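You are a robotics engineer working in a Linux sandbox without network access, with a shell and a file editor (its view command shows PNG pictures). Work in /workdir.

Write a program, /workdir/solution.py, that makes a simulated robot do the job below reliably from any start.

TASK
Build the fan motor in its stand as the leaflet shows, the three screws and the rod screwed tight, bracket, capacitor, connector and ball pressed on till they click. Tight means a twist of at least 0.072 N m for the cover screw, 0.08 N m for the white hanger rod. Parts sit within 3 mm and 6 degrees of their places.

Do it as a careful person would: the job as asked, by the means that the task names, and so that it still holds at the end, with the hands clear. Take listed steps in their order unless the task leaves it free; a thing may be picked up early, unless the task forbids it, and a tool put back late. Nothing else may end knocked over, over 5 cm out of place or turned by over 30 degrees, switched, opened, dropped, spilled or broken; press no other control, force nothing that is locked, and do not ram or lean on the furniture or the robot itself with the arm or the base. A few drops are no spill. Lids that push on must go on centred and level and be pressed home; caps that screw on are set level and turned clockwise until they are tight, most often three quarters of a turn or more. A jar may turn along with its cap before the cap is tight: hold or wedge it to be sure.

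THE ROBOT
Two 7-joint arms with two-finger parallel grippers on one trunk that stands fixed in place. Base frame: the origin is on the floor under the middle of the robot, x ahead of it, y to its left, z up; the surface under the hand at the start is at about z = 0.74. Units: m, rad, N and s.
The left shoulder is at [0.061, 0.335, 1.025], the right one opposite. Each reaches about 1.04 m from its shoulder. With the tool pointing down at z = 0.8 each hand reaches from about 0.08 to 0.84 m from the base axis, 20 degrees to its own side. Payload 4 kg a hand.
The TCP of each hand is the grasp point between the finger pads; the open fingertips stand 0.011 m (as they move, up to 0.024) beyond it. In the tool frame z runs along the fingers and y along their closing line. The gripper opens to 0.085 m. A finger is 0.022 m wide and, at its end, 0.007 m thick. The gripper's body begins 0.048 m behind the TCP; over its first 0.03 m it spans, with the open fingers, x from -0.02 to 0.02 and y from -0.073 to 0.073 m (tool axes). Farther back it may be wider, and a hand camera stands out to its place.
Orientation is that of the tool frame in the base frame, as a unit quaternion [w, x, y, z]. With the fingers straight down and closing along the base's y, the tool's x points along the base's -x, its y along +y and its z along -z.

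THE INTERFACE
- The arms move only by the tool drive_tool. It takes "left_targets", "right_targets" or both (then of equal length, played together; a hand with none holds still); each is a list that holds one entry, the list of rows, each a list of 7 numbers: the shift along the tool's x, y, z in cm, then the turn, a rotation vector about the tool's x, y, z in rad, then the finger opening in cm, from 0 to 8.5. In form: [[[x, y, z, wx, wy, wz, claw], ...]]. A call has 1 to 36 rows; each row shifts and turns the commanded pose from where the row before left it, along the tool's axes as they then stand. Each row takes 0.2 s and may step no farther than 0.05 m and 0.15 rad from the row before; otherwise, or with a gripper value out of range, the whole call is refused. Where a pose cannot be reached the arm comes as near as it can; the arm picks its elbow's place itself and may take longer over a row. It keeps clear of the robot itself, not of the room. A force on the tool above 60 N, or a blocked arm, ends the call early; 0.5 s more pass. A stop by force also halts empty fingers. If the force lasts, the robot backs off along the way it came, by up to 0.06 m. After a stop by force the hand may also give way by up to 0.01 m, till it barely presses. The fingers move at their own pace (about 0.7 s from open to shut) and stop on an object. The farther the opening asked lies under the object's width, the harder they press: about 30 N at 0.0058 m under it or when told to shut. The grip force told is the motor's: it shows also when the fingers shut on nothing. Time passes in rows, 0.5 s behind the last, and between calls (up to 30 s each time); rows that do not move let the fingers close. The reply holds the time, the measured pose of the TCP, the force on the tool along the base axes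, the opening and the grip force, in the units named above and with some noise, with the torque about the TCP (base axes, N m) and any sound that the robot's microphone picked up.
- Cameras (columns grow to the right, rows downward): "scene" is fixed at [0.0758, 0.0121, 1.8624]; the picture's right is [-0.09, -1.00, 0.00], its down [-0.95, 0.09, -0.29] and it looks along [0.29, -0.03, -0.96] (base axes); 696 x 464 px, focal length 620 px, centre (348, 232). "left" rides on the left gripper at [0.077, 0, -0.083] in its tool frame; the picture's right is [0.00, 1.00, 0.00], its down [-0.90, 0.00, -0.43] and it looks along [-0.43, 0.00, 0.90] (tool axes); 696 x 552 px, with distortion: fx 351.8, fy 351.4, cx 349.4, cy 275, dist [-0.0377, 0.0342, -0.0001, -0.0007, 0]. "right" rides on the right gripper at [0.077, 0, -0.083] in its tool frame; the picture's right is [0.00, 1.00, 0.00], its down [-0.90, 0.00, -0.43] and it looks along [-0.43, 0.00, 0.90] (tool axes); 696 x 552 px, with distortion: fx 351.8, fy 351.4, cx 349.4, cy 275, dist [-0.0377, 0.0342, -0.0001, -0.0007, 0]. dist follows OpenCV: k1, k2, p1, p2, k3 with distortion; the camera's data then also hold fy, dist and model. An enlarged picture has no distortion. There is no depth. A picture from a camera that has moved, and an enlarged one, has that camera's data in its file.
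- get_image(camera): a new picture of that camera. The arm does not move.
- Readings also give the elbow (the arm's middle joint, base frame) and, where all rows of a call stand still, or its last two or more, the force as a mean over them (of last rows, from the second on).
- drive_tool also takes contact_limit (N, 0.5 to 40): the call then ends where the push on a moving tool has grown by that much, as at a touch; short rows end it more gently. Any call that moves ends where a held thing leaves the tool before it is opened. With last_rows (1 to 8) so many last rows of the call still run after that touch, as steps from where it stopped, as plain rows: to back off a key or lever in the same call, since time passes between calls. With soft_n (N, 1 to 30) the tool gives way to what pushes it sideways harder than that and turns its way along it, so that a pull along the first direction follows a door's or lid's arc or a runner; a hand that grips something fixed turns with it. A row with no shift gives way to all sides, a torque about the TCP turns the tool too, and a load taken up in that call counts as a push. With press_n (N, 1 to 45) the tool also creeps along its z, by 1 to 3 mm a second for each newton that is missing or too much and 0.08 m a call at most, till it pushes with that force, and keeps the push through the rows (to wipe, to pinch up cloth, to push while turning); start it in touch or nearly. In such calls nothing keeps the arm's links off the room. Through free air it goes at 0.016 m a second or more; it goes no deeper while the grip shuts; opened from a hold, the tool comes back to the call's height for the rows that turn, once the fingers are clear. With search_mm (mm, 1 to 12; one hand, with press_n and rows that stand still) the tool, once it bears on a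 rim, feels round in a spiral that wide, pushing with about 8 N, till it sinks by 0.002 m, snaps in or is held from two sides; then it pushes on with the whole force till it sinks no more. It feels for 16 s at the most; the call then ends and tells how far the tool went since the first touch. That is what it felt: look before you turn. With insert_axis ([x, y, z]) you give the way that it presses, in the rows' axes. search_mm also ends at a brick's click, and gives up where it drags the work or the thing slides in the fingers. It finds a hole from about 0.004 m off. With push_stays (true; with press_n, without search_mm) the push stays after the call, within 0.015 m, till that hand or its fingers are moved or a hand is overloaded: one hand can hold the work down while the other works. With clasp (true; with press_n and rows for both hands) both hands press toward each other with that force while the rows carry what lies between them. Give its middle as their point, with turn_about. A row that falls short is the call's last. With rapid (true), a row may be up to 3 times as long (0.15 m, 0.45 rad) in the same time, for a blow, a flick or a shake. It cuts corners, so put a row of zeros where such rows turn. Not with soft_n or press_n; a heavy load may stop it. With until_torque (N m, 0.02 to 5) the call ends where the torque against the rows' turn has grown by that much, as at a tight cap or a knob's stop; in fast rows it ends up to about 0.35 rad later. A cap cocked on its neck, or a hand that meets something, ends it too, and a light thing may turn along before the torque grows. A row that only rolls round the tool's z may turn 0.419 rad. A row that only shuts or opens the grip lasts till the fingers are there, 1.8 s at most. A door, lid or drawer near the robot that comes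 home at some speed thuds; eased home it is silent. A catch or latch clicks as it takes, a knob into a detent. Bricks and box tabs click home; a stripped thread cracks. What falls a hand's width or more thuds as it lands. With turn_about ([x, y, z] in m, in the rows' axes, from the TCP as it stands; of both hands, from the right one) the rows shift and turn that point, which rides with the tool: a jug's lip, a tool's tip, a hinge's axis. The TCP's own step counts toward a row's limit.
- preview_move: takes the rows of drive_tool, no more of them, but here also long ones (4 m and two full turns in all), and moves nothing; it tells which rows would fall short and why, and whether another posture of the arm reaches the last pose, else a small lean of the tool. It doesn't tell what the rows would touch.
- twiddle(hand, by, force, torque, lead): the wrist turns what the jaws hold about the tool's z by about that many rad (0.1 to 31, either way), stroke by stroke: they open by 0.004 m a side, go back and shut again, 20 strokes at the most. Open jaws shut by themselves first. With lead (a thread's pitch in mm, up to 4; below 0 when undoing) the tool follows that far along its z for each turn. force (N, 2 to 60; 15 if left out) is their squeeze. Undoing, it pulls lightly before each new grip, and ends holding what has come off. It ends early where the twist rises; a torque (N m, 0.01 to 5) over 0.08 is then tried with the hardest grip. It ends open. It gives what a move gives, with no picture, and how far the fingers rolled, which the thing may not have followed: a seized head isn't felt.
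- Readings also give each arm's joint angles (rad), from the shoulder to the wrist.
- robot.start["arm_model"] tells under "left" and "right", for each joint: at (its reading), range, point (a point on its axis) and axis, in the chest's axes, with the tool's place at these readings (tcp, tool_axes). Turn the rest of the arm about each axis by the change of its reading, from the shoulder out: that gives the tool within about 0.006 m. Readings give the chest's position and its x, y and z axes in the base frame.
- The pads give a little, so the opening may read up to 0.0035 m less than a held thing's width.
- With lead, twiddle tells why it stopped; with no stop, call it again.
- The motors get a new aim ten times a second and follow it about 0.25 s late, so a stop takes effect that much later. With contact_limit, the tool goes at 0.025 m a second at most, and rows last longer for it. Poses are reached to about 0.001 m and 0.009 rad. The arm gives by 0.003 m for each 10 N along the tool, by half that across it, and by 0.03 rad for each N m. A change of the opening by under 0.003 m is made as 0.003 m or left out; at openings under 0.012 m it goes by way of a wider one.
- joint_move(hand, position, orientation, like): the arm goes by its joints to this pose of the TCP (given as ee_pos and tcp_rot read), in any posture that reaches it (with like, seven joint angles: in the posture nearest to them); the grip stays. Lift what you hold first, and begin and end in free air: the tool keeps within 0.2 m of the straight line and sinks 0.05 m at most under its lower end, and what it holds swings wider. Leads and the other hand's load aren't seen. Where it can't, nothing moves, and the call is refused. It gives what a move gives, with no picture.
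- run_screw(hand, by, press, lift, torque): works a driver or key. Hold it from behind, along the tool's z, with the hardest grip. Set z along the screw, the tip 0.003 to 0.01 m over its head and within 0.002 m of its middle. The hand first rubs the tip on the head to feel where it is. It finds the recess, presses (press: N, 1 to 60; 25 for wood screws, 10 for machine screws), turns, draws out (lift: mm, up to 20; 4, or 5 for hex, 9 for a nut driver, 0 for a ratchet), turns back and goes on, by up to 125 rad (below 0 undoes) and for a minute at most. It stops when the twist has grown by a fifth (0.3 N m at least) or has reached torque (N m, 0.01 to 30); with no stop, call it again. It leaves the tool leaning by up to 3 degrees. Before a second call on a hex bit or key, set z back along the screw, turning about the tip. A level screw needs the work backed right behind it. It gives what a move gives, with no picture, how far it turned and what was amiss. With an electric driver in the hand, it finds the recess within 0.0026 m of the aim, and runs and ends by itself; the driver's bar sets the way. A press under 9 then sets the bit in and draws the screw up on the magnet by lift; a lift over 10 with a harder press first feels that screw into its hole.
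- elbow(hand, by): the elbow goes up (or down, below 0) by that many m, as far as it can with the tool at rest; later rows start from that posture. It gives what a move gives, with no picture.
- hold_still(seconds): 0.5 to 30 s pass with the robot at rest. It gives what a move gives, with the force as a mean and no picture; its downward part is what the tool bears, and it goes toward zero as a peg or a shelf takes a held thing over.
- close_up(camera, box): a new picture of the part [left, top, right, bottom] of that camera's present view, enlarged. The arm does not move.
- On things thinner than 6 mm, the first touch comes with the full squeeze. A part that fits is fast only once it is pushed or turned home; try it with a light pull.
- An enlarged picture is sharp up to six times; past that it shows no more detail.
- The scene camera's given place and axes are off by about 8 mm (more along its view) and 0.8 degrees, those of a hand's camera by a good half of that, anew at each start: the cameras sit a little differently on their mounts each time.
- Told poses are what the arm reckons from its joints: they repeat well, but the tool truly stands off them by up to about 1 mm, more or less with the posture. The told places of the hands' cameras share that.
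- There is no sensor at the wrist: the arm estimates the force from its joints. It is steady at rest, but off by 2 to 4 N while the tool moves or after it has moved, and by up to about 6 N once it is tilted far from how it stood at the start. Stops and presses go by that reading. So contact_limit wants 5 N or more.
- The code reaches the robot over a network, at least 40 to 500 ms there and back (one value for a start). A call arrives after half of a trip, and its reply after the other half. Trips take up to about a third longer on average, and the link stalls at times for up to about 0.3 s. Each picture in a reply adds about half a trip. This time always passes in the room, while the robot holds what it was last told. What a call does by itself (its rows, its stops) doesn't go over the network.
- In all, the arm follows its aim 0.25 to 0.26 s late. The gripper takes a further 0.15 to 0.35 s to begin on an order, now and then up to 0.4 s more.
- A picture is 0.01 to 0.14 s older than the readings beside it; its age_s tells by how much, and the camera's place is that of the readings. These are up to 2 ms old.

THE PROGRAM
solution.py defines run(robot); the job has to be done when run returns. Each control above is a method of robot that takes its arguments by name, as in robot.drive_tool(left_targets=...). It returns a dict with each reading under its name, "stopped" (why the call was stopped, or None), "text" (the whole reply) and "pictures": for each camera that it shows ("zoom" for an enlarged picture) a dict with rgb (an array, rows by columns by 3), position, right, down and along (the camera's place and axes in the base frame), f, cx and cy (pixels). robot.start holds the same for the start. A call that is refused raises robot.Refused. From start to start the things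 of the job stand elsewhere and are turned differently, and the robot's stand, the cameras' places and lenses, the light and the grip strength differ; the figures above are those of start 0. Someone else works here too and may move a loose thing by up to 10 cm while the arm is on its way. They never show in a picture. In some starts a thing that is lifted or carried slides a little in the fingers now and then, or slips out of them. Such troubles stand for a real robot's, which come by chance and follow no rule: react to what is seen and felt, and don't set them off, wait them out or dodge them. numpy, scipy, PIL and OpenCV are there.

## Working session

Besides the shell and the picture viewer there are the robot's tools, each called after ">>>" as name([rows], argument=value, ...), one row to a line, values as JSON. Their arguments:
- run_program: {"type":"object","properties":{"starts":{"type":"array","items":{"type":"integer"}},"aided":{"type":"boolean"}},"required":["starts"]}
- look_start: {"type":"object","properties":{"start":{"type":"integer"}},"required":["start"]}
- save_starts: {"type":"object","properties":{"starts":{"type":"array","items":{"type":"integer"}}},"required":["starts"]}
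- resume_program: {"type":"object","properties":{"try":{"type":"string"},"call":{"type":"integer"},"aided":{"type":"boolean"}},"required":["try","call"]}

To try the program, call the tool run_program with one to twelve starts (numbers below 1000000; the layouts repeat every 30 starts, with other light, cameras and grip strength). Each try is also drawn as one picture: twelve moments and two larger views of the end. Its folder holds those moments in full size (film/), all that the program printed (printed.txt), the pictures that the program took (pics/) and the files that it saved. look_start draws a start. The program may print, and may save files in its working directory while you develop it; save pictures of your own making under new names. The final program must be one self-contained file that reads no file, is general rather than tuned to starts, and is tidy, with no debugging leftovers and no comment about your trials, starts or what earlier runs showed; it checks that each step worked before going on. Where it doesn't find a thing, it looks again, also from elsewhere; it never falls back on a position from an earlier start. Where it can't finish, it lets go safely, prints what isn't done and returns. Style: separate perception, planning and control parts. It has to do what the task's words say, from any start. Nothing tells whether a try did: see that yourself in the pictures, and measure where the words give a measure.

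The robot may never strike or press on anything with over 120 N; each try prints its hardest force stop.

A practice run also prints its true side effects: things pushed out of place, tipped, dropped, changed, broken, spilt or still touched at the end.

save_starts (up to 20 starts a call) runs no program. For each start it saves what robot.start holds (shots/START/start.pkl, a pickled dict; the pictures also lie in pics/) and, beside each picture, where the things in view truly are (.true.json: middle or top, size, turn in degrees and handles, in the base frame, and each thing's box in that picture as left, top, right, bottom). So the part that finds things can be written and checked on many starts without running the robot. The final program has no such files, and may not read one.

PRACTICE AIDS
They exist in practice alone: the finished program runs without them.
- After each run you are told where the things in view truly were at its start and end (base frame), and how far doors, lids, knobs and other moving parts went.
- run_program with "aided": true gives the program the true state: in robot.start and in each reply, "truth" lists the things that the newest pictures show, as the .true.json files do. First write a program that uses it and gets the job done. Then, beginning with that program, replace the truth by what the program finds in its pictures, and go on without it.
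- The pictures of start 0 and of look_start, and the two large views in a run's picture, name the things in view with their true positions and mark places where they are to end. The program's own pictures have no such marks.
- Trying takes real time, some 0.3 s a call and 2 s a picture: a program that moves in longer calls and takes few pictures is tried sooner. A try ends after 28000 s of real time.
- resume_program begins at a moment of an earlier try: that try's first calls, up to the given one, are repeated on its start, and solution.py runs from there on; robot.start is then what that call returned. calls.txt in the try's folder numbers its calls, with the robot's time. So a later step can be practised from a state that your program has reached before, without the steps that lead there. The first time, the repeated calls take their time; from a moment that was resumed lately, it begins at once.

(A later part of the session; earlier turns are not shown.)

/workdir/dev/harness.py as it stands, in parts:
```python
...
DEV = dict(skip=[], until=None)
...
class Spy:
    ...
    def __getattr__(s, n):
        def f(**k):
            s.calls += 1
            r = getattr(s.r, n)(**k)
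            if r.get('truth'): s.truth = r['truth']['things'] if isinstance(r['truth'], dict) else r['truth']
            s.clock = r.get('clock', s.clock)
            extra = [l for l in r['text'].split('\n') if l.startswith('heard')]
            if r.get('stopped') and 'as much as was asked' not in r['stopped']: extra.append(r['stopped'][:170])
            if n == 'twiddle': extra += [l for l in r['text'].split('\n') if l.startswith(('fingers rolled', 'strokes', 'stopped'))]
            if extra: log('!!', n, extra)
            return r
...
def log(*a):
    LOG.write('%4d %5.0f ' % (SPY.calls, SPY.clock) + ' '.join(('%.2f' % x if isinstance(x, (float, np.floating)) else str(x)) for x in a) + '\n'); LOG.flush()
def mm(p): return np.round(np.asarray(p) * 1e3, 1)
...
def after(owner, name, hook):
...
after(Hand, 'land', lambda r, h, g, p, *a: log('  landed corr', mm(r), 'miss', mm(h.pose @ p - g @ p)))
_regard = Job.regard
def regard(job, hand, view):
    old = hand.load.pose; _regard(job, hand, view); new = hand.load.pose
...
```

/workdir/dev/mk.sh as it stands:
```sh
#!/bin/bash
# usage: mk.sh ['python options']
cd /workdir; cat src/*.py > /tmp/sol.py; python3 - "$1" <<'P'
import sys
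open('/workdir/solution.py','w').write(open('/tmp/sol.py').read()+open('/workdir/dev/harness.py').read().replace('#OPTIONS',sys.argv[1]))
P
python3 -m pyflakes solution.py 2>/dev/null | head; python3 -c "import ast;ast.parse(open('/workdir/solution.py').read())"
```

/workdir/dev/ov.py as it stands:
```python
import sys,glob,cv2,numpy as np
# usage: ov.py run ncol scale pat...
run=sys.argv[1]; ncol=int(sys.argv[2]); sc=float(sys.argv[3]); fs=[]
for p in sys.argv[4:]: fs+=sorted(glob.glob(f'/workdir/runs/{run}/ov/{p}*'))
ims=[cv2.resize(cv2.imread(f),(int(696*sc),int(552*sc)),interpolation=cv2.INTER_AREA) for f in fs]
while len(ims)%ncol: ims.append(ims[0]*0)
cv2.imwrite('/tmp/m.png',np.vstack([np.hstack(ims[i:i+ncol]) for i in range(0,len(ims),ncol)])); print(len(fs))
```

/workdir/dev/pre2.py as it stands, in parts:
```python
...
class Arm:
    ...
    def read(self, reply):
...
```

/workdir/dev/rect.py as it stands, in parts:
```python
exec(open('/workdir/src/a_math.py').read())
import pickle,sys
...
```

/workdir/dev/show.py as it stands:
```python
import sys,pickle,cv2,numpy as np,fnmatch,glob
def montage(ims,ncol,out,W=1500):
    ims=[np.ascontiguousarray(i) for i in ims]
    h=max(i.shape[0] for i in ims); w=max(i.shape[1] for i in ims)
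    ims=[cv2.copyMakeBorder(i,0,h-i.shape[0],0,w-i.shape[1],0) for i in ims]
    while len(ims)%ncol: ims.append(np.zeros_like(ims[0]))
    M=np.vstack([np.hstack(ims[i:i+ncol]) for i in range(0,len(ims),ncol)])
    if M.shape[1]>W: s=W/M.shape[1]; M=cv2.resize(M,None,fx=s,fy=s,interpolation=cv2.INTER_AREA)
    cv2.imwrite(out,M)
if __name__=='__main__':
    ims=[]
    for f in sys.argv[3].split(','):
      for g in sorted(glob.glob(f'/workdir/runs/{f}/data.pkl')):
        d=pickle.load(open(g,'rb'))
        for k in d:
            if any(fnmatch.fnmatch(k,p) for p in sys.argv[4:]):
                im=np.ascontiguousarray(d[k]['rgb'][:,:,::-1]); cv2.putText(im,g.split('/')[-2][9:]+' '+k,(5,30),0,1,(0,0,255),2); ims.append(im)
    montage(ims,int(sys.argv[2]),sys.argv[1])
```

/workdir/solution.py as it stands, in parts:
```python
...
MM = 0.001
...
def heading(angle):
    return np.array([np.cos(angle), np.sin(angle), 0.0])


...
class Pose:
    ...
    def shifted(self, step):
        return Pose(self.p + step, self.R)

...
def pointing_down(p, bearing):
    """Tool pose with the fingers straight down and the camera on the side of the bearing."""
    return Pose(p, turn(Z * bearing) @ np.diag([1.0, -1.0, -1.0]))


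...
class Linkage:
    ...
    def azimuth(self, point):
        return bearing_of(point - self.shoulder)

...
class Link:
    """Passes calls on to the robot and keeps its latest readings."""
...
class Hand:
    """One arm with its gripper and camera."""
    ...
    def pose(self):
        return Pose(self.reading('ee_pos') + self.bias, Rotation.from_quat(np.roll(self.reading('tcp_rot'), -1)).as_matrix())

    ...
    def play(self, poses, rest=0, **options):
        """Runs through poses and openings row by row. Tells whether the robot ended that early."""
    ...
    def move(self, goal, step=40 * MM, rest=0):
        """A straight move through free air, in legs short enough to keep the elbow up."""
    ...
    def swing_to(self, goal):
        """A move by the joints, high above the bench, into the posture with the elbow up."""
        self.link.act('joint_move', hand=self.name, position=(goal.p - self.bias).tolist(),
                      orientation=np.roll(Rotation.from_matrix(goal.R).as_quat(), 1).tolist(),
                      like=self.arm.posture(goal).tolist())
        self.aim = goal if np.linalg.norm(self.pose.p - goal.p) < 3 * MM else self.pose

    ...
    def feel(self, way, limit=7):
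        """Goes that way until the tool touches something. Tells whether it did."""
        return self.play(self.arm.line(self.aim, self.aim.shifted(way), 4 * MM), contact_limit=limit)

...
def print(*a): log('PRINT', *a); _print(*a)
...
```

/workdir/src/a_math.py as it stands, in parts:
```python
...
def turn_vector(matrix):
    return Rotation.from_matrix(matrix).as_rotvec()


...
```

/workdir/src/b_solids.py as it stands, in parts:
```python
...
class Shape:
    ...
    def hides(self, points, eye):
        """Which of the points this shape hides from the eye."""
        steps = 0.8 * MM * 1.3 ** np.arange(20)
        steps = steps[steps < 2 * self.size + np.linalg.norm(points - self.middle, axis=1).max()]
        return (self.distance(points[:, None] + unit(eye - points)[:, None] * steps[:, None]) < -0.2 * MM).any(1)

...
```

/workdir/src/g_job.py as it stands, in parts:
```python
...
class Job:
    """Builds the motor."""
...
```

View /tmp/m.png

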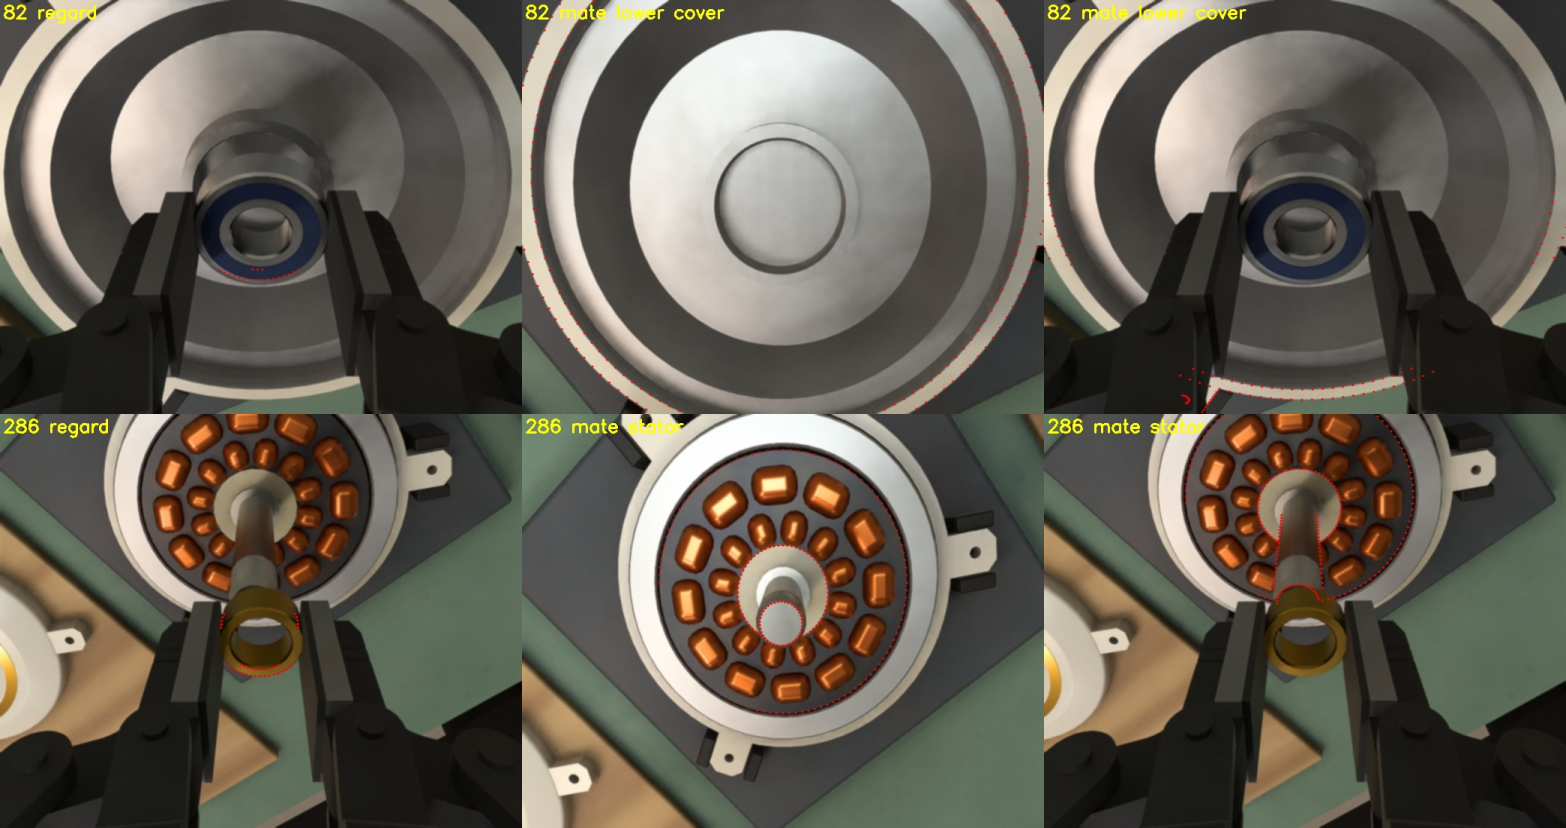

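```bash
cd /workdir; cat > /tmp/exp.py <<'E'

import pickle
def run(robot):
    link = Link(robot); hands = Hand(link,'left'), Hand(link,'right')
    for h in hands[::-1]: h.swing_to(h.home)
    rng = np.random.default_rng(0); out = {}
    for h, p, roll in ((hands[0], [0.47,0.0,0.9], 0.0), (hands[1], [0.6,0.15,0.9], 1.0)):
        p = np.array(p); az = h.arm.azimuth(p); g = pointing_down(p, az+roll); h.move(g.shifted(Z*0.05)); h.move(g)
        tang = heading(az+np.pi/2); rad = heading(az)
        for name, ways, rest in (('v5', [Z*5], 0), ('v5r', [Z*5], 2), ('v10', [Z*10], 0), ('t2v5', [Z*5+tang*2], 0), ('t3v8v4', [Z*8+tang*3, Z*4], 0), ('t6v12v6', [Z*12+tang*6, Z*6], 0), ('r3t3v8', [Z*8+tang*3+rad*3], 0)):
            res = []
            for k in range(8):
                goal = g.shifted(np.r_[rng.uniform(-1,1,2),0]*MM)
                h.play([goal.shifted(ways[0]*MM)]); h.play([goal.shifted(w*MM) for w in ways[1:]]+[goal], rest=rest)
                pt = np.array([0,0,0.028]); e1 = h.pose@pt-goal@pt
                h.feel(-Z*0.012); e2 = h.pose@pt-h.aim@pt
                h.play([g.shifted(Z*0.003)])
                res.append([e1@rad, e1@tang, e2@rad, e2@tang])
            res = np.array(res)*1e3
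            print(h.name, name, 'mean', res.mean(0).round(2), 'sd', res.std(0).round(2), 'd sd', (res[:,2:]-res[:,:2]).std(0).round(2))
        h.move(h.home)
E
cat src/[a-f]*.py /tmp/exp.py > solution.py; grep -n "landing\|land" /workdir/dev/lib.py | head
```

```text
(no output)
```

>>> run_program(starts=[0])

```text
start 0: the program crashed; ended at 350 s after 231 calls; force stops 0; side effects: none; picture: runs/023_start0/film.png
truly, at the start (base frame, m): ball bearing middle [0.338, 0.163, 0.753], turned -90.0 degrees; rotor ring middle [0.403, 0.383, 0.755], turned -90.0 degrees; wound stator middle [0.634, 0.405, 0.792], turned 64.0 degrees; brass spacer middle [0.338, 0.298, 0.753], turned -90.0 degrees; ball bearing middle [0.338, 0.233, 0.753], turned -90.0 degrees; upper motor cover middle [0.517, 0.218, 0.766], turned -90.0 degrees; black collar middle [0.339, -0.338, 0.757], turned 119.0 degrees; white bell cover middle [0.563, -0.178, 0.783], turned -90.0 degrees; cover screw middle [0.401, -0.124, 0.752], turned 44.0 degrees; cover screw middle [0.338, -0.183, 0.758], turned -90.0 degrees; cover screw middle [0.324, -0.245, 0.752], turned 39.0 degrees; clip bracket middle [0.463, -0.168, 0.755], turned -90.0 degrees; black box capacitor middle [0.463, -0.248, 0.761], turned -90.0 degrees; blue connector middle [0.514, -0.264, 0.757], turned -25.0 degrees; white hanger rod middle [0.578, -0.283, 0.807], turned -90.0 degrees; black hanger ball middle [0.596, -0.419, 0.759], turned -119.0 degrees
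truly, at the end (base frame, m): ball bearing middle [0.338, 0.163, 0.753], turned -90.0 degrees; rotor ring middle [0.403, 0.383, 0.755], turned -90.0 degrees; wound stator middle [0.634, 0.405, 0.792], turned 64.0 degrees; brass spacer middle [0.338, 0.298, 0.753], turned -90.0 degrees; ball bearing middle [0.338, 0.233, 0.753], turned -90.0 degrees; upper motor cover middle [0.517, 0.218, 0.766], turned -90.0 degrees; white bell cover middle [0.563, -0.178, 0.783], turned -90.0 degrees; cover screw middle [0.401, -0.124, 0.752], turned 44.0 degrees; cover screw middle [0.338, -0.183, 0.758], turned -90.0 degrees; clip bracket middle [0.463, -0.168, 0.755], turned -90.0 degrees; black box capacitor middle [0.463, -0.248, 0.761], turned -90.0 degrees; blue connector middle [0.514, -0.264, 0.757], turned -25.0 degrees; white hanger rod middle [0.578, -0.283, 0.807], turned -90.0 degrees; black hanger ball middle [0.596, -0.419, 0.759], turned -119.0 degrees; fan motor leaflet middle [0.768, 0.079, 0.873], turned -92.0 degrees; lower motor cover middle [0.477, 0.007, 0.766], turned -90.0 degrees
left v5 mean [-0.14 -0.03 -0.2  -0.06] sd [0.29 0.26 0.13 0.26] d sd [0.21 0.22]
left v5r mean [ 0.1   0.01 -0.09 -0.02] sd [0.3  0.23 0.22 0.2 ] d sd [0.37 0.19]
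left v10 mean [ 0.11 -0.12  0.04  0.09] sd [0.26 0.3  0.17 0.27] d sd [0.32 0.39]
left t2v5 mean [-0.11  0.12 -0.11  0.15] sd [0.3  0.18 0.21 0.29] d sd [0.18 0.24]
left t3v8v4 mean [-0.12 -0.02 -0.01 -0.06] sd [0.25 0.33 0.24 0.17] d sd [0.36 0.32]
left t6v12v6 mean [-0.07  0.02 -0.1   0.31] sd [0.18 0.36 0.13 0.25] d sd [0.19 0.37]
left r3t3v8 mean [ 0.   -0.3  -0.06  0.02] sd [0.18 0.26 0.24 0.1 ] d sd [0.28 0.29]
Traceback (most recent call last):
  File "solution.py", line 1345, in run
    p = np.array(p); az = h.arm.azimuth(p); g = pointing_down(p, az+roll); h.move(g.shifted(Z*0.05)); h.move(g)
                                                                           ~~~~~~^^^^^^^^^^^^^^^^^^^
  File "solution.py", line 1283, in move
    raise Failure(f'the {self.name} hand cannot reach {goal.p.round(3)}')
<run_path>.Failure: the right hand cannot reach [0.6  0.15 0.95]
```

```bash
cd /workdir; sed -n 88,95p runs/022_start0/calls.txt | cut -c1-400; grep -h -o "as much as was asked.*" -r runs/*/printed.txt runs/*/log.txt 2>/dev/null | cut -c1-400 | sort | uniq -c | sort -rn | head -5; grep -c . runs/022_start0/log.txt; grep '!!' runs/022_start*/log.txt | cut -c1-300 | head; grep -n "line" dev/lib.py | head
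```

```text
88 214.1 s drive_tool
89 215.2 s drive_tool
90 216.4 s drive_tool
91 218.4 s drive_tool
92 219.9 s drive_tool
93 221.4 s drive_tool
94 221.9 s close_up
95 223.4 s drive_tool
     10 as much as was asked; the commanded pose now lies on the row's line, as far along as the tool got []
      5 as much as was asked; the commanded pose now lies on the row's line, as far along as the tool got"]
398
5:np.set_printoptions(precision=2,suppress=True,linewidth=170)
8:    P,_=v.outline(shape,pose)
```

```bash
cd /workdir; python3 - <<'E'
import re
def sub(f,a,b):
    s=open(f).read(); assert s.count(a)==1,(f,a,s.count(a)); open(f,'w').write(s.replace(a,b))
sub('src/b_solids.py',"""        steps = steps[steps < 2 * self.size + np.linalg.norm(points - self.middle, axis=1).max()]
""","""        steps = steps[steps < 2 * self.size + np.linalg.norm(points - self.middle, axis=1).max(initial=0)]
        steps = steps[steps < np.linalg.norm(points - eye, axis=1).min(initial=1) - 40 * MM]
""")
sub('dev/harness.py',"_regard = Job.regard\n","""def _mv(r, h, *a, **k):
    if DEV.get('moves'): log('    moved', h.name, mm(h.aim.p), 'res', mm(h.pose.p - h.aim.p), mm(turn_vector(h.pose.R @ h.aim.R.T)))
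after(Hand, 'move', _mv); after(Hand, 'feel', _mv); after(Hand, 'swing_to', _mv)
_regard = Job.regard
""")
sub('dev/harness.py',"            if extra: log(","            if n == 'elbow': extra.append('elbow')\n            if extra: log(")
E
cat > dev/sub.py <<'E'
def sub(f,a,b):
    f='/workdir/'+(f if '/' in f else {'a':'src/a_math.py','b':'src/b_solids.py','c':'src/c_parts.py','d':'src/d_perception.py','e':'src/e_planning.py','f':'src/f_control.py','g':'src/g_job.py','h':'dev/harness.py'}[f])
    s=open(f).read(); assert s.count(a)==1,(f,a,s.count(a)); open(f,'w').write(s.replace(a,b))
def between(f,a,b,new):
    """replace from the start of a up to (not including) b"""
    f='/workdir/'+(f if '/' in f else {'a':'src/a_math.py','b':'src/b_solids.py','c':'src/c_parts.py','d':'src/d_perception.py','e':'src/e_planning.py','f':'src/f_control.py','g':'src/g_job.py','h':'dev/harness.py'}[f])
    s=open(f).read(); assert s.count(a)==1,(f,a,s.count(a)); i=s.index(a); j=s.index(b,i+1) if b else len(s); open(f,'w').write(s[:i]+new+s[j:])
E
dev/mk.sh "DEV['until']='spacer'; DEV['moves']=1"; grep -n "recognised" runs/022_start*/log.txt | cut -c1-900 | head -3; sed -n 1,60p runs/022_start2/log.txt | grep -v remeasured | cut -c1-170
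```

```text
runs/022_start0/log.txt:5:  63   145 recognised [('screwdriver', 0.62, 395, -254, 768), ('upper cover', 0.87, 507, 216, 766), ('stator', 0.72, 633, 404, 792), ('bell', 0.84, 560, -179, 775), ('rotor ring', 0.98, 402, 381, 755), ('rod', 0.23, 590, -257, 807), ('screw strip', 0.53, 336, -183, 751), ('bracket', 0.74, 462, -168, 755), ('ball', 0.81, 594, -419, 759), ('capacitor', 0.74, 462, -248, 761), ('connector', 0.74, 511, -264, 757), ('bearing', 0.97, 337, 231, 753), ('bearing', 0.92, 337, 161, 753), ('collar', 0.84, 336, -338, 757), ('spacer', 0.88, 337, 296, 753), ('screw', 0.73, 336, -183, 758), ('screw', 0.51, 398, -125, 751), ('screw', 0.39, 320, -245, 751)] of 18
runs/022_start0/log.txt:72: 230   418 recognised [('stator', 0.42, 729, 399, 792)] of 1
runs/022_start2/log.txt:5:  64   145 recognised [('screwdriver', 0.62, 495, -153, 768), ('upper cover', 0.87, 607, 316, 766), ('stator', 0.69, 732, 474, 796), ('bell', 0.84, 661, -78, 775), ('rotor ring', 0.98, 502, 482, 755), ('rod', 0.23, 691, -204, 807), ('screw strip', 0.59, 437, -82, 751), ('bracket', 0.75, 563, -67, 755), ('ball', 0.84, 639, -286, 759), ('capacitor', 0.83, 443, -251, 756), ('connector', 0.74, 567, -298, 757), ('bearing', 0.95, 437, 331, 753), ('bearing', 0.92, 437, 261, 753), ('collar', 0.79, 412, -72, 757), ('spacer', 0.68, 395, 469, 747), ('screw', 0.57, 552, -142, 751), ('screw', 0.34, 441, -199, 751), ('screw', 0.31, 422, -225, 751)] of 18
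  21    60   sank left left 18.30 at [477.8 105.7 775.7] F [-0.1  1.   2.1]
  23    63 calibrated left [ 0.9 -1.2 -0.9] [ 2.1 -3.3 -9. ] motor [567.3 106.4 781.2] tilt 0.0 yaw 0.4 bias [0. 0. 0.] miss 0.22 n 3 white [105.  100.   90.8]
  40   104   sank right left 15.20 at [475.5 108.1 775.2] F [-1.4  0.9  1. ]
  42   108 calibrated right [0.7 0.2 4.2] [-3.5  4.3  5.4] motor [567.3 106.4 781.2] tilt 0.0 yaw 0.4 bias [ 0.1 -0.5  0.5] miss 0.40 n 3 white [102.7 100.   91.9]
  64   145 recognised [('screwdriver', 0.62, 495, -153, 768), ('upper cover', 0.87, 607, 316, 766), ('stator', 0.69, 732, 474, 796), ('bell', 0.84, 661, -78, 775), ('roto
  64   145 ===== lower bearing cpu 74
  70   184 examined left bearing q 0.90 [437.5 262.1 753.7] tilt 0.0 yaw -0.0 moved [-0.3  0.2  0. ] truth d[-0.5 -0.9  0.7] t0 y-90.0
  70   184 grasp work left in footing [ 0.   0.  28.9] lean 0 tilt 0 roll -5 open 49.00
  74   189 hover [-0.1 -0.1  0. ] edge 0.94
  75   193   sank left left 0.00 at [437.4 261.1 778. ] F [0.1 0.5 1.2]
  77   197 picked opening 34.40 in hand [-0.3  0.  30.1] F [ 0.8  1.2 -0.2]
  83   205   regard bearing shift [-0.5  0.  -0. ] turn [-0.  -0.1 -0. ] edge 0.90 truth d[-1.1 -0.2  0.2] t0 y-90.0
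  90   213   landed corr [-0.5  1.3  0. ] miss [-0.1  0.3  1.4]
  91   215   sank left left 0.00 at [567.9 106.2 788.1] F [-0.1  0.6  1.3]
  91   215   over seat 0.40
 100   227 inspect lower bearing False miss [-0.1 -0.9  0.5] tilt 1.1 yaw 0.4 q 0.09 truth d[-0.6 -0.6  0.7] t0 y-90.0
 100   227 ===== rotor ring cpu 75
 106   237 examined left rotor ring q 0.92 [503.1 481.9 755.2] tilt 0.0 yaw -0.0 moved [ 0.7 -0.3  0. ] truth d[ 0.1 -1.1  0.2] t0 y-90.0
 106   237 grasp work left in footing [-19.3  53.1  25.5] lean 0 tilt 0 roll -6 open 25.00
 110   243 hover [ 0.1  0.8 -0. ] edge 0.83
 111   247   sank left left 0.00 at [484.5 533.8 773.7] F [-0.4  0.7  1.9]
 113   251 picked opening 12.00 in hand [-0.1 56.5 25.9] F [-0.4  1.4 -2.7]
 119   262   regard rotor ring shift [-0.3 -0.   0.2] turn [ 0.1  1.3 -0. ] edge 0.46 truth d[-0.7 -0.8  0.1] t0 y-130.0
 126   270   landed corr [-0.5  1.6  0. ] miss [0.1 0.5 2.3]
 128   274   sank left left 7.00 at [587.9 160.3 805.2] F [-1.  -0.7 -0.6]
 128   274   over seat 5.40
 137   287 inspect rotor ring False miss [0.4 0.3 0.5] tilt 0.3 yaw 0.4 q 0.09 truth d[-1.4 -0.4  0.7] t0 y-130.0
 137   287 ===== stator cpu 76
 145   301 examined left stator q 0.51 [732.1 474.1 795.6] tilt 29.1 yaw -1.5 moved [-0.7 -0.3 -1.1] truth d[-0.9 -0.9 -0.4] t29 y114.0
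 145   301 grasp work left in footing [-10.    0.   83.4] lean 30 tilt 2 roll -13 open 28.80
 149   309 hover [ 0.1 -0.1  0. ] edge 0.85
 150   314   sank left left 0.00 at [738.8 471.8 825.2] F [0.3 0.5 3.1]
 152   318 picked opening 14.30 in hand [-33.3   0.   75. ] F [-0.5  0.1 -7. ]
 158   327   regard stator shift [0.7 0.  0.1] turn [-0.8  6.4 -0.5] edge 0.94 truth d[-0.6  0.2  0. ] t6 y104.0
 162   333   landed corr [0.3 0.4 0. ] miss [ 0.1  0.2 -1.3]
 163   336   sank left left 0.00 at [561.9 108.  842.3] F [1.8 1.4 1. ]
 163   336   over seat -0.00
 172   351 inspect stator False miss [ 0.1 -1.3  2.8] tilt 0.8 yaw 0.4 q 0.08 truth d[ 1.1 -2.2  3. ] t0 y104.0
 172   351 ===== spacer cpu 79
 178   362 examined left spacer q 0.74 [396.5 470.4 749.7] tilt 34.7 yaw -0.9 moved [0.8 0.8 2.1] truth d[-0.5 -0.6 -0.3] t32 y-136.0
 178   362 grasp work left in footing [ 6.8  0.  26.2] lean 20 tilt 15 roll -27 open 35.50
 182   369 hover [-0.1 -0.2  0. ] edge 0.79
 183   373   sank left left 0.00 at [389.1 468.8 768.5] F [-0.5  1.3  2.3]
 185   376 picked opening 20.40 in hand [ 4.1  0.  25.8] F [-0.3  1.7  0.8]
 191   387   regard spacer shift [-1.   0.  -0.1] turn [-0.  10.9  0. ] edge 0.86 truth d[-1.6 -0.3 -0.3] t5 y-163.0
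 191   387 PRINT spacer: the spacer cannot be put in as it is held
 196   398   sank left left 8.70 at [494.9 272.7 774.6] F [0.3 0.1 1.6]
 205   411 examined left spacer q 0.85 [485.5 275.1 753.2] tilt 0.0 yaw -20.1 moved [-0.4 -0.8 -2.7] truth d[-0.5 -0.9  0.2] t0 y-164.0
 205   411 grasp work left in footing [ 0.   0.  27.4] lean 0 tilt 0 roll 2 open 35.50
 209   417 hover [ 0.1 -0.1 -0. ] edge 0.81
 210   420   sank left left 0.00 at [484.2 274.6 775.5] F [-0.8  0.5  2.1]
 212   424 picked opening 21.60 in hand [ 1.2  0.  27.7] F [-0.3  0.9 -0.2]
 218   432   regard spacer shift [-3.9  0.   4.1] turn [-0.   6.7 -0. ] edge 0.58 truth d[-4.2  1.5 -4.6] t0 y177.0
```

>>> run_program(starts=[0], aided=true)

```text
start 0: the program ran to its end; ended at 351 s after 168 calls; force stops 0; side effects: none; picture: runs/024_start0/film.png
truly, at the start (base frame, m): ball bearing middle [0.338, 0.163, 0.753], turned -90.0 degrees; rotor ring middle [0.403, 0.383, 0.755], turned -90.0 degrees; wound stator middle [0.634, 0.405, 0.792], turned 64.0 degrees; brass spacer middle [0.338, 0.298, 0.753], turned -90.0 degrees; ball bearing middle [0.338, 0.233, 0.753], turned -90.0 degrees; upper motor cover middle [0.517, 0.218, 0.766], turned -90.0 degrees; black collar middle [0.339, -0.338, 0.757], turned 119.0 degrees; white bell cover middle [0.563, -0.178, 0.783], turned -90.0 degrees; cover screw middle [0.401, -0.124, 0.752], turned 44.0 degrees; cover screw middle [0.338, -0.183, 0.758], turned -90.0 degrees; cover screw middle [0.324, -0.245, 0.752], turned 39.0 degrees; clip bracket middle [0.463, -0.168, 0.755], turned -90.0 degrees; black box capacitor middle [0.463, -0.248, 0.761], turned -90.0 degrees; blue connector middle [0.514, -0.264, 0.757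], turned -25.0 degrees; white hanger rod middle [0.578, -0.283, 0.807], turned -90.0 degrees; black hanger ball middle [0.596, -0.419, 0.759], turned -119.0 degrees
truly, at the end (base frame, m): ball bearing middle [0.469, 0.007, 0.763], turned -88.0 degrees; rotor ring middle [0.468, 0.007, 0.781], turned -130.0 degrees; wound stator middle [0.469, 0.007, 0.812], turned 25.0 degrees; brass spacer middle [0.338, 0.298, 0.753], turned -90.0 degrees; ball bearing middle [0.338, 0.233, 0.753], turned -90.0 degrees; upper motor cover middle [0.517, 0.218, 0.766], turned -90.0 degrees; black collar middle [0.339, -0.338, 0.757], turned 119.0 degrees; white bell cover middle [0.563, -0.178, 0.783], turned -90.0 degrees; cover screw middle [0.401, -0.124, 0.752], turned 44.0 degrees; cover screw middle [0.338, -0.183, 0.758], turned -90.0 degrees; cover screw middle [0.324, -0.245, 0.752], turned 39.0 degrees; clip bracket middle [0.463, -0.168, 0.755], turned -90.0 degrees; black box capacitor middle [0.463, -0.248, 0.761], turned -90.0 degrees; blue connector middle [0.514, -0.264, 0.757], turned -25.0 degrees; white hanger rod middle [0.578, -0.283, 0.807], turned -90.0 degrees; black hanger ball middle [0.596, -0.419, 0.759], turned -119.0 degrees
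```

```bash
cd /workdir; awk '$1>=40' runs/024_start0/log.txt | grep -v "remeasured\|recognised" | cut -c1-120 | sed 's/  */ /g' | head -120
```

```text
 40 108 moved right [378.5 5.7 775.3] res [ 2.4 -0.7 0. ] [-1. -2.6 -0.2]
 41 110 moved right [378.5 5.7 775.3] res [ 2.4 -0.8 0. ] [-1. -2.6 -0.2]
 41 110 sank right left 16.90 at [380.9 4.9 775.3] F [ 0.1 -0.9 -2.3]
 42 111 moved right [378.5 5.7 828.4] res [ 2. -0.7 0.4] [ 0.5 -6.3 -0.2]
 43 113 calibrated right [-2.8 -1.1 1.5] [ 6.1 3.2 -4.3] motor [467.3 6.2 781.1] tilt 0.0 yaw 0.3 bias [-1.3 0.6
 44 115 moved right [ 377.3 6.3 1004.9] res [ 1.2 -0.1 0.6] [ 0.5 -6.3 -0.2]
 45 118 moved right [ 351.8 -191.2 1004.9] res [ 0.2 -0.2 0.1] [-1.1 -4.3 -1.1]
 47 121 moved right [ 560.8 -188.5 1004.9] res [ 0.2 -0.6 1.2] [-3.7 -2.5 -2.9]
 49 125 moved right [ 560.3 -382.1 1004.9] res [-0.8 -0.8 2.2] [ 1.9 -2.1 -0.4]
 51 128 moved right [ 350.4 -380.9 1004.9] res [-0.9 -0.1 0.4] [-0.5 -6. -6.9]
 53 130 moved right [ 350.4 -380.9 1080. ] res [-1. -0.3 1.1] [-0.7 -8. -6.9]
 54 132 moved right [ 300. -400. 1080.] res [-1. -0.1 0.8] [ 1.2 -8.2 -4.3]
 55 135 moved left [ 351.6 203. 1080. ] res [-0.4 -0.5 -0.6] [ 8.2 0.3 -4.2]
 56 136 moved left [ 351.6 203. 1004.9] res [-0.5 0.8 -0.8] [ 1.6 -2.4 -4.6]
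 58 140 moved left [ 560.7 200.4 1004.9] res [-0.5 -0.6 -0.6] [ 4. -0.5 -7.6]
 60 144 moved left [ 560.3 394. 1004.9] res [ 0.4 -0.5 0.1] [ 0. 0. -3.2]
 62 147 moved left [ 350.5 392.6 1004.9] res [ 0.1 0.6 -0.1] [ 0.2 -2. -4. ]
 63 147 ===== lower bearing cpu 76
 64 180 moved left [ 306.2 180.9 1004.9] res [-0.6 0. -1.3] [ 7.7 -2.2 -4.8]
 65 183 moved left [306.2 180.9 860.2] res [-0.4 1.4 -1.1] [ 5.2 -3.5 -2.3]
 67 185 moved left [359.6 148.5 860.2] res [-0.5 0.7 -1.1] [ 8.2 -0.2 -2.3]
 68 186 moved left [359.6 148.5 835. ] res [-0.2 1. -0.7] [ 5.2 -3.5 -4.2]
 69 186 examined left bearing q 0.93 [337.3 162.2 753.6] tilt 0.0 yaw 0.0 moved [-0.3 0.4 0. ] truth d[-0.7 -0.8 0
 69 186 grasp work left in footing [-0. 0. 28.9] lean 0 tilt 0 roll 1 open 49.00
 71 190 moved left [337.3 162.2 835. ] res [ 0.1 0.8 -0.6] [ 4.6 -5.6 -6.6]
 72 192 moved left [337.3 162.2 807. ] res [-0.2 1.7 -0.9] [ 7.6 -2.3 -4.7]
 73 192 hover [ 0.2 -0.1 0. ] edge 0.94
 74 196 moved left [337.3 162.2 777. ] res [-0.4 1.5 -0.6] [ 7.6 -2.3 -4.7]
 74 196 sank left left 0.00 at [336.9 163.7 776.4] F [1. 0.5 0.3]
 76 200 moved left [337.3 162.2 807. ] res [-0. 1.2 -1.1] [ 5.1 -3.7 -4.7]
 76 200 picked opening 34.40 in hand [ 0.9 0. 28.7] F [-0.6 0.1 -2. ]
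 77 201 moved left [337.3 162.2 863.2] res [-0.5 1.8 0. ] [ 5.1 -3.7 -6.6]
 78 204 moved left [428.1 28.5 863.2] res [-0.7 0.3 -1.1] [ 1.9 -0.5 -1.6]
 80 206 moved left [466.5 6.6 863.2] res [-0.8 0.9 -0.9] [ 0.5 1.9 -1.6]
 81 208 moved left [466.5 6.6 801.8] res [-0.8 0.8 -0.7] [ 1.9 -0.5 -1.6]
 82 208 regard bearing shift [-0.9 0. 1. ] turn [ 0.1 -0.6 0. ] edge 0.61 truth d[-1.4 0.5 -1. ] t0 y-89.0
 83 210 moved left [467.3 6.6 798.7] res [-0.4 0.4 -1.2] [ 8. -0.3 -7. ]
 84 211 moved left [466.6 7.8 803.7] res [-0.5 0.5 -1.1] [ 8. -0.3 -5.1]
 85 212 moved left [467.6 6. 798.7] res [-0.2 0.6 -0.8] [ 8. -0.3 -5.1]
 85 212 landed corr [ 0.4 -0.6 0. ] miss [ 0.1 0.2 -0.8]
 86 214 moved left [467.6 6. 785.2] res [-0.4 0.8 2.7] [ 4.7 2.7 -7. ]
 86 214 sank left left 0.00 at [467.2 6.8 787.9] F [-1. 1.2 4.7]
 86 214 over seat 0.70
 88 218 moved left [467.6 6. 815.2] res [-0.8 0.7 -0.5] [ 5.6 -1.7 -5.1]
 90 221 moved left [467.6 6. 869.7] res [-0.6 0.4 -0.5] [ 5.6 -1.7 -7. ]
 91 223 moved left [438.7 29.3 869.7] res [-0.7 0.3 -0.7] [ 0. 0. -1.6]
 93 225 moved left [487.5 -9.5 869.7] res [-0.6 -0. -1.1] [ 1.3 3.8 -1.6]
 94 226 moved left [487.5 -9.5 844.5] res [-1. 0.8 -0.6] [ 0. 0. -1.6]
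 95 226 inspect lower bearing False miss [0.4 0.6 1.8] tilt 7.7 yaw 0.5 q 0.08 truth d[-1.1 -0.6 1.8] t0 y-88.0
 95 226 ===== rotor ring cpu 77
 96 229 moved left [487.5 -9.5 917.7] res [-1.4 0.3 -0.5] [ 5. -3.9 -3.5]
 97 233 moved left [378. 378.1 917.7] res [0.1 0.9 0.3] [ 1.8 2.1 -4.1]
 99 235 moved left [457.9 390.2 917.7] res [0.8 0.3 0.2] [ 3.7 4.3 -4.1]
 100 237 moved left [457.9 390.2 885.1] res [0.6 0.4 0.3] [ 2.1 -1.8 -4.1]
 101 237 examined left rotor ring q 0.93 [402.8 381.9 755.1] tilt 0.0 yaw -0.2 moved [0.3 0.2 0. ] truth d[-0.2 -1.1 
 101 237 grasp work left in footing [ 0. -56.5 25.5] lean 0 tilt 0 roll 1 open 25.00
 103 242 moved left [402.6 325.4 885.1] res [ 0.8 0.3 -0.2] [ 2.1 -4.3 -3. ]
 104 244 moved left [402.6 325.4 803.6] res [ 0.3 1. -0.5] [ 0.1 -2.3 -3. ]
 105 244 hover [-1.2 0.6 -0. ] edge 0.86
 106 248 moved left [402.6 325.4 773.6] res [1. 1.2 0.2] [ 2.1 -2.3 -3. ]
 106 248 sank left left 0.00 at [403.6 326.6 773.8] F [ 0.3 -1. -0.7]
 108 251 moved left [402.6 325.4 803.6] res [0.4 0.6 0.4] [-1.9 -4.3 -1. ]
 108 251 picked opening 12.00 in hand [ -0.6 -56.5 25.6] F [ 0.5 -1.6 -3.4]
 109 254 moved left [402.6 325.4 935.6] res [-0. 0.6 0.4] [ 2.1 -2.3 -3. ]
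 110 257 moved left [440.3 28.8 935.6] res [-0.1 -0. -1.3] [ 3.2 3.1 -2.1]
 112 259 moved left [431.9 -37.5 935.6] res [-1.5 0.4 -1.1] [ 3.1 -3.2 -4.6]
 113 262 moved left [431.9 -37.5 814.7] res [-0.1 1. -1.5] [ 3.1 -3.2 -4.6]
 114 262 regard rotor ring shift [0.4 0. 0.9] turn [ 0. -0.5 0. ] edge 0.56 truth d[-0.1 0.1 -1.1] t0 y-130.0
 115 264 moved left [431.4 -37.3 811.7] res [-1.1 0.6 -1.2] [ 4.5 -2.1 -3.8]
 116 265 moved left [430.5 -36.7 816.7] res [-0. 0.7 -0.9] [ 3.8 -3.9 -3.8]
 117 266 moved left [432.2 -37.8 811.7] res [-0.4 1.2 -1.4] [ 4.5 -2.1 -3.8]
 118 267 moved left [433. -37.1 816.7] res [ 0.1 0.3 -0.7] [ 3.8 -3.9 -3.8]
 119 268 moved left [431.6 -38.5 811.7] res [-0.7 1. -1.5] [ 6.4 -2.7 -1.9]
 120 270 moved left [430. -39.1 816.7] res [ 0.2 0.6 -0.9] [ 5.7 -4.6 -1.9]
 121 271 moved left [431.9 -38.3 811.7] res [-0.8 1. -1.2] [ 4.5 -2.1 -1.9]
 121 271 landed corr [ 0.5 -1.1 0. ] miss [-0.1 0. -0.9]
 122 273 moved left [431.9 -38.3 805. ] res [0.1 0.6 0. ] [ 4.5 -2.1 -1.9]
 123 274 moved left [431.9 -38.3 805. ] res [0.2 0.4 0. ] [ 6.4 -2.7 -1.9]
 123 274 sank left left 6.30 at [432.1 -37.9 805. ] F [ 0.7 -0.6 -2. ]
 123 274 over seat 4.70
 125 278 moved left [431.9 -38.3 835. ] res [-0.2 0.7 -0. ] [ 5.7 -4.6 -1.9]
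 127 282 moved left [431.9 -38.3 943.7] res [-0.4 0.7 0.8] [ 3.1 -5.8 -1.9]
 128 284 moved left [448. 21.6 943.7] res [-0.2 0.6 -0. ] [ 1.2 -2.5 -3.1]
 130 286 moved left [511.4 -28.7 943.7] res [-0.2 -0.2 -0.1] [ 3.1 -3.2 -3.1]
 131 288 moved left [511.4 -28.7 911.1] res [-0.7 -0. 0. ] [ 1.2 -2.5 -3.1]
 132 288 inspect rotor ring False miss [-0.3 -0.7 0.4] tilt 0.2 yaw 0.3 q 0.09 truth d[-0.9 -1.5 0.6] t0 y-130.0
 132 288 ===== stator cpu 78
 133 290 moved left [511.4 -28.7 960.1] res [-0.7 0.2 0.2] [ 1.2 -2.5 -3.1]
 134 294 moved left [610.2 401.2 960.1] res [ 0.7 -0.5 1.5] [ 2. 0.1 -10.7]
 136 297 moved left [692.2 411.8 960.1] res [ 0.6 -0.1 1.5] [ 2. 0.1 -0.8]
 137 298 moved left [692.2 411.8 926.7] res [ 1.1 -0.4 1.9] [ 2.1 -1.9 -0.8]
 138 298 examined left stator q 0.69 [633.3 403.2 792.1] tilt 0.0 yaw -0.1 moved [-0.4 -1. 0. ] truth d[-0.7 -1.8 0
 138 298 grasp work left in footing [ 0. 0. 86.1] lean 0 tilt 0 roll -7 open 28.80
 140 305 moved left [633.3 403.2 926.7] res [ 1.2 -0.4 2.6] [-0.3 -6. -5. ]
 141 307 moved left [633.3 403.2 879.1] res [1.6 0.1 1.8] [-0.3 -2. -5. ]
 142 307 hover [0.2 0.5 0. ] edge 0.75
 143 311 moved left [633.3 403.2 826.2] res [ 1.1 -0.5 0.9] [-0.3 -2. -5. ]
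 143 311 sank left left 0.00 at [634.4 402.7 827.1] F [ 1. -0.8 -0.4]
 145 315 moved left [633.3 403.2 879.1] res [ 1.7 -0.2 1.2] [-0.3 -2. -3. ]
 145 315 picked opening 14.40 in hand [-1.3 0. 87.7] F [ 1.1 -0.6 -6.3]
 146 317 moved left [633.3 403.2 940.4] res [1.2 0.1 1.5] [ 1.7 -0. -3. ]
 147 321 moved left [441.3 27.7 940.4] res [-0.3 -0.1 -1. ] [ 6.3 -0.2 -1.1]
 149 322 moved left [468.6 5. 940.4] res [-0.2 0.1 -1.6] [ 6.3 -0.2 -0.4]
 150 324 moved left [468.6 5. 876.3] res [-0.2 0.7 -0.3] [ 5.6 -2. -1.1]
 151 324 regard stator shift [ 0.6 0. -0.2] turn [-0.2 -0.1 -0. ] edge 0.57 truth d[-0.1 -0.7 0.5] t1 y25.0
 152 326 moved left [468.4 5. 872.1] res [ 0.3 0.9 -0.4] [ 5. 3.3 -1.1]
 153 327 moved left [468.4 5.7 877.1] res [ 0.1 0.3 -0.4] [ 4.3 1.4 -1.1]
 154 328 moved left [468.3 3.7 872.1] res [-0. 1.2 -0.6] [ 5. 3.3 -0.4]
 155 330 moved left [467.2 4.7 877.1] res [-0.4 0.5 -0.5] [ 4.3 1.4 -0.4]
 156 331 moved left [468.7 3.4 872.1] res [-0.8 0.4 -0.7] [ 5. 3.3 -1.1]
 157 332 moved left [468. 2.7 877.1] res [0.2 0.4 0.1] [ 4.3 1.4 -1.1]
 158 333 moved left [469.4 4.1 872.1] res [-1. 1.4 -0.7] [5. 3.3 1.5]
 158 333 landed corr [ 1.1 -0.9 0. ] miss [-0.3 0.9 -0.7]
 159 336 moved left [469.4 4.1 845.6] res [-0.1 0.7 1.3] [ 5. 3.3 -1.1]
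 159 336 sank left left 0.00 at [469.3 4.8 846.9] F [ 0.2 0.6 -2.8]
 159 336 over seat -0.70
 161 341 moved left [469.4 4.1 898.4] res [-0.1 1.1 -0.3] [ 4.3 1.4 -1.1]
 163 344 moved left [469.4 4.1 980.1] res [-0.6 0.4 0.4] [ 0.9 -8. -1.1]
 164 346 moved left [449.4 20.2 980.1] res [-0.7 0.8 -0.8] [ 5.7 -2. -3.3]
 166 349 moved left [514.1 -31.3 980.1] res [-1.1 1. -0.7] [ 6.3 -0.1 -3.3]
```

```bash
cd /workdir; awk '$1<40' runs/024_start0/log.txt | grep -v "remeasured\|recognised" | cut -c1-120 | sed 's/  */ /g' | head -60; python3 dev/ov.py 024_start0 3 0.6 0082*regard 0095 0114*regard 0151*regard 0151*mate; ls runs/024_start0/ov | tail -12 | tr '\n' ' '
```

```text
 1 8 moved right [ 300. -400. 1080.] res [0.2 0. 0.1] [-2.4 -3.8 -2.3]
 2 16 moved left [ 300. 400. 1080.] res [-0.3 0. -0.2] [ 2.4 -3.8 -5.6]
 3 18 moved left [ 300. 400. 1120.] res [0. 0.3 0.3] [ 2.4 -3.8 -5.6]
 4 21 moved left [ 440. 100. 1120.] res [ 0.5 -0.2 -0.3] [ 0.3 -3. -2. ]
 6 27 moved left [ 461.5 10.7 1120. ] res [ 0.1 -0.1 -0.4] [0.7 1.9 0.9]
 7 30 moved left [461.5 10.7 960. ] res [-0. 0.2 0. ] [0. 0. 3.5]
 10 38 !! elbow ['elbow']
 10 38 moved left [479.2 30.8 960. ] res [ 0. -0.4 0.2] [ 0.8 -4.4 2.7]
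 11 40 moved left [479.2 30.8 892.1] res [-0.5 0.4 0.1] [ 0.8 -4.4 2.7]
 14 48 moved left [446. -11. 892.1] res [-0.3 -0.5 -0.2] [ 0.5 -1.9 -4.4]
 17 55 moved left [377.2 5.5 892.1] res [-0.1 0.8 0.2] [ 1.1 -2.6 -0.9]
 18 56 moved left [377.2 5.5 842.7] res [ 0.3 0.7 -0.4] [ 1.1 -2.6 -0.1]
 19 58 moved left [377.2 5.5 807.7] res [ 0.5 0.3 -0.5] [ 1.1 -2.6 -0.1]
 20 61 moved left [377.2 5.5 775.6] res [0.4 0.4 0. ] [ 1.1 -2.6 -0.1]
 21 62 moved left [377.2 5.5 775.6] res [0.5 0.2 0. ] [ 1.1 -2.6 -0.1]
 21 62 sank left left 2.90 at [377.7 5.7 775.6] F [-0.2 -0.6 1.2]
 22 64 moved left [377.2 5.5 842.7] res [-0.4 0.8 0.1] [ 0.3 -4.5 -0.1]
 23 66 calibrated left [-0.2 1.2 6.2] [-1.6 -5.5 2.5] motor [467.3 6.2 781.1] tilt 0.0 yaw 0.3 bias [0. 0. 0.] 
 24 69 moved left [ 377.2 5.5 1080. ] res [-0.5 0.9 -0.3] [ 0.3 -4.5 -0.1]
 25 72 moved left [ 300. 400. 1080.] res [ 1. 0.8 -0.1] [ 0.4 -4. -3.6]
 26 76 moved right [ 458.2 -1.3 1080. ] res [ 0.6 -0.2 -0.3] [-2.4 -5.1 -5.2]
 27 78 moved right [458.2 -1.3 960.1] res [ 1. -0.7 0. ] [-2.4 -5.1 1.1]
 29 83 moved right [442.3 20.1 960.1] res [ 1.1 -1. -0.2] [-2.4 -1.4 -6.1]
 30 85 moved right [442.3 20.1 892.2] res [ 1.3 -0.9 -0.9] [-2.4 -1.4 -4.2]
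 34 96 !! elbow ['elbow']
 34 96 moved right [476.2 -21. 892.2] res [ 1.2 -0.8 -0.1] [ 0.9 -5.6 -0.3]
 37 103 moved right [378.5 5.7 892.2] res [ 1.7 -0.9 -0.4] [-0.3 -4.5 -2. ]
 38 104 moved right [378.5 5.7 828.4] res [ 1.6 -0.8 -1.6] [-1. -2.6 -0.2]
 39 105 moved right [378.5 5.7 793.4] res [ 2. -1. -0.5] [-1. -2.6 -0.2]
7
0114_013_mate_lower_cover.jpg 0114_014_mate_lower_cover.jpg 0132_015_mate_rotor_ring.jpg 0132_016_mate_rotor_ring.jpg 0138_017_examine.jpg 0138_018_examine.jpg 0142_019_hover.jpg 0151_020_regard.jpg 0151_021_mate_lower_bearing.jpg 0151_022_mate_lower_bearing.jpg 0168_023_mate_stator.jpg 0168_024_mate_stator.jpg 
```

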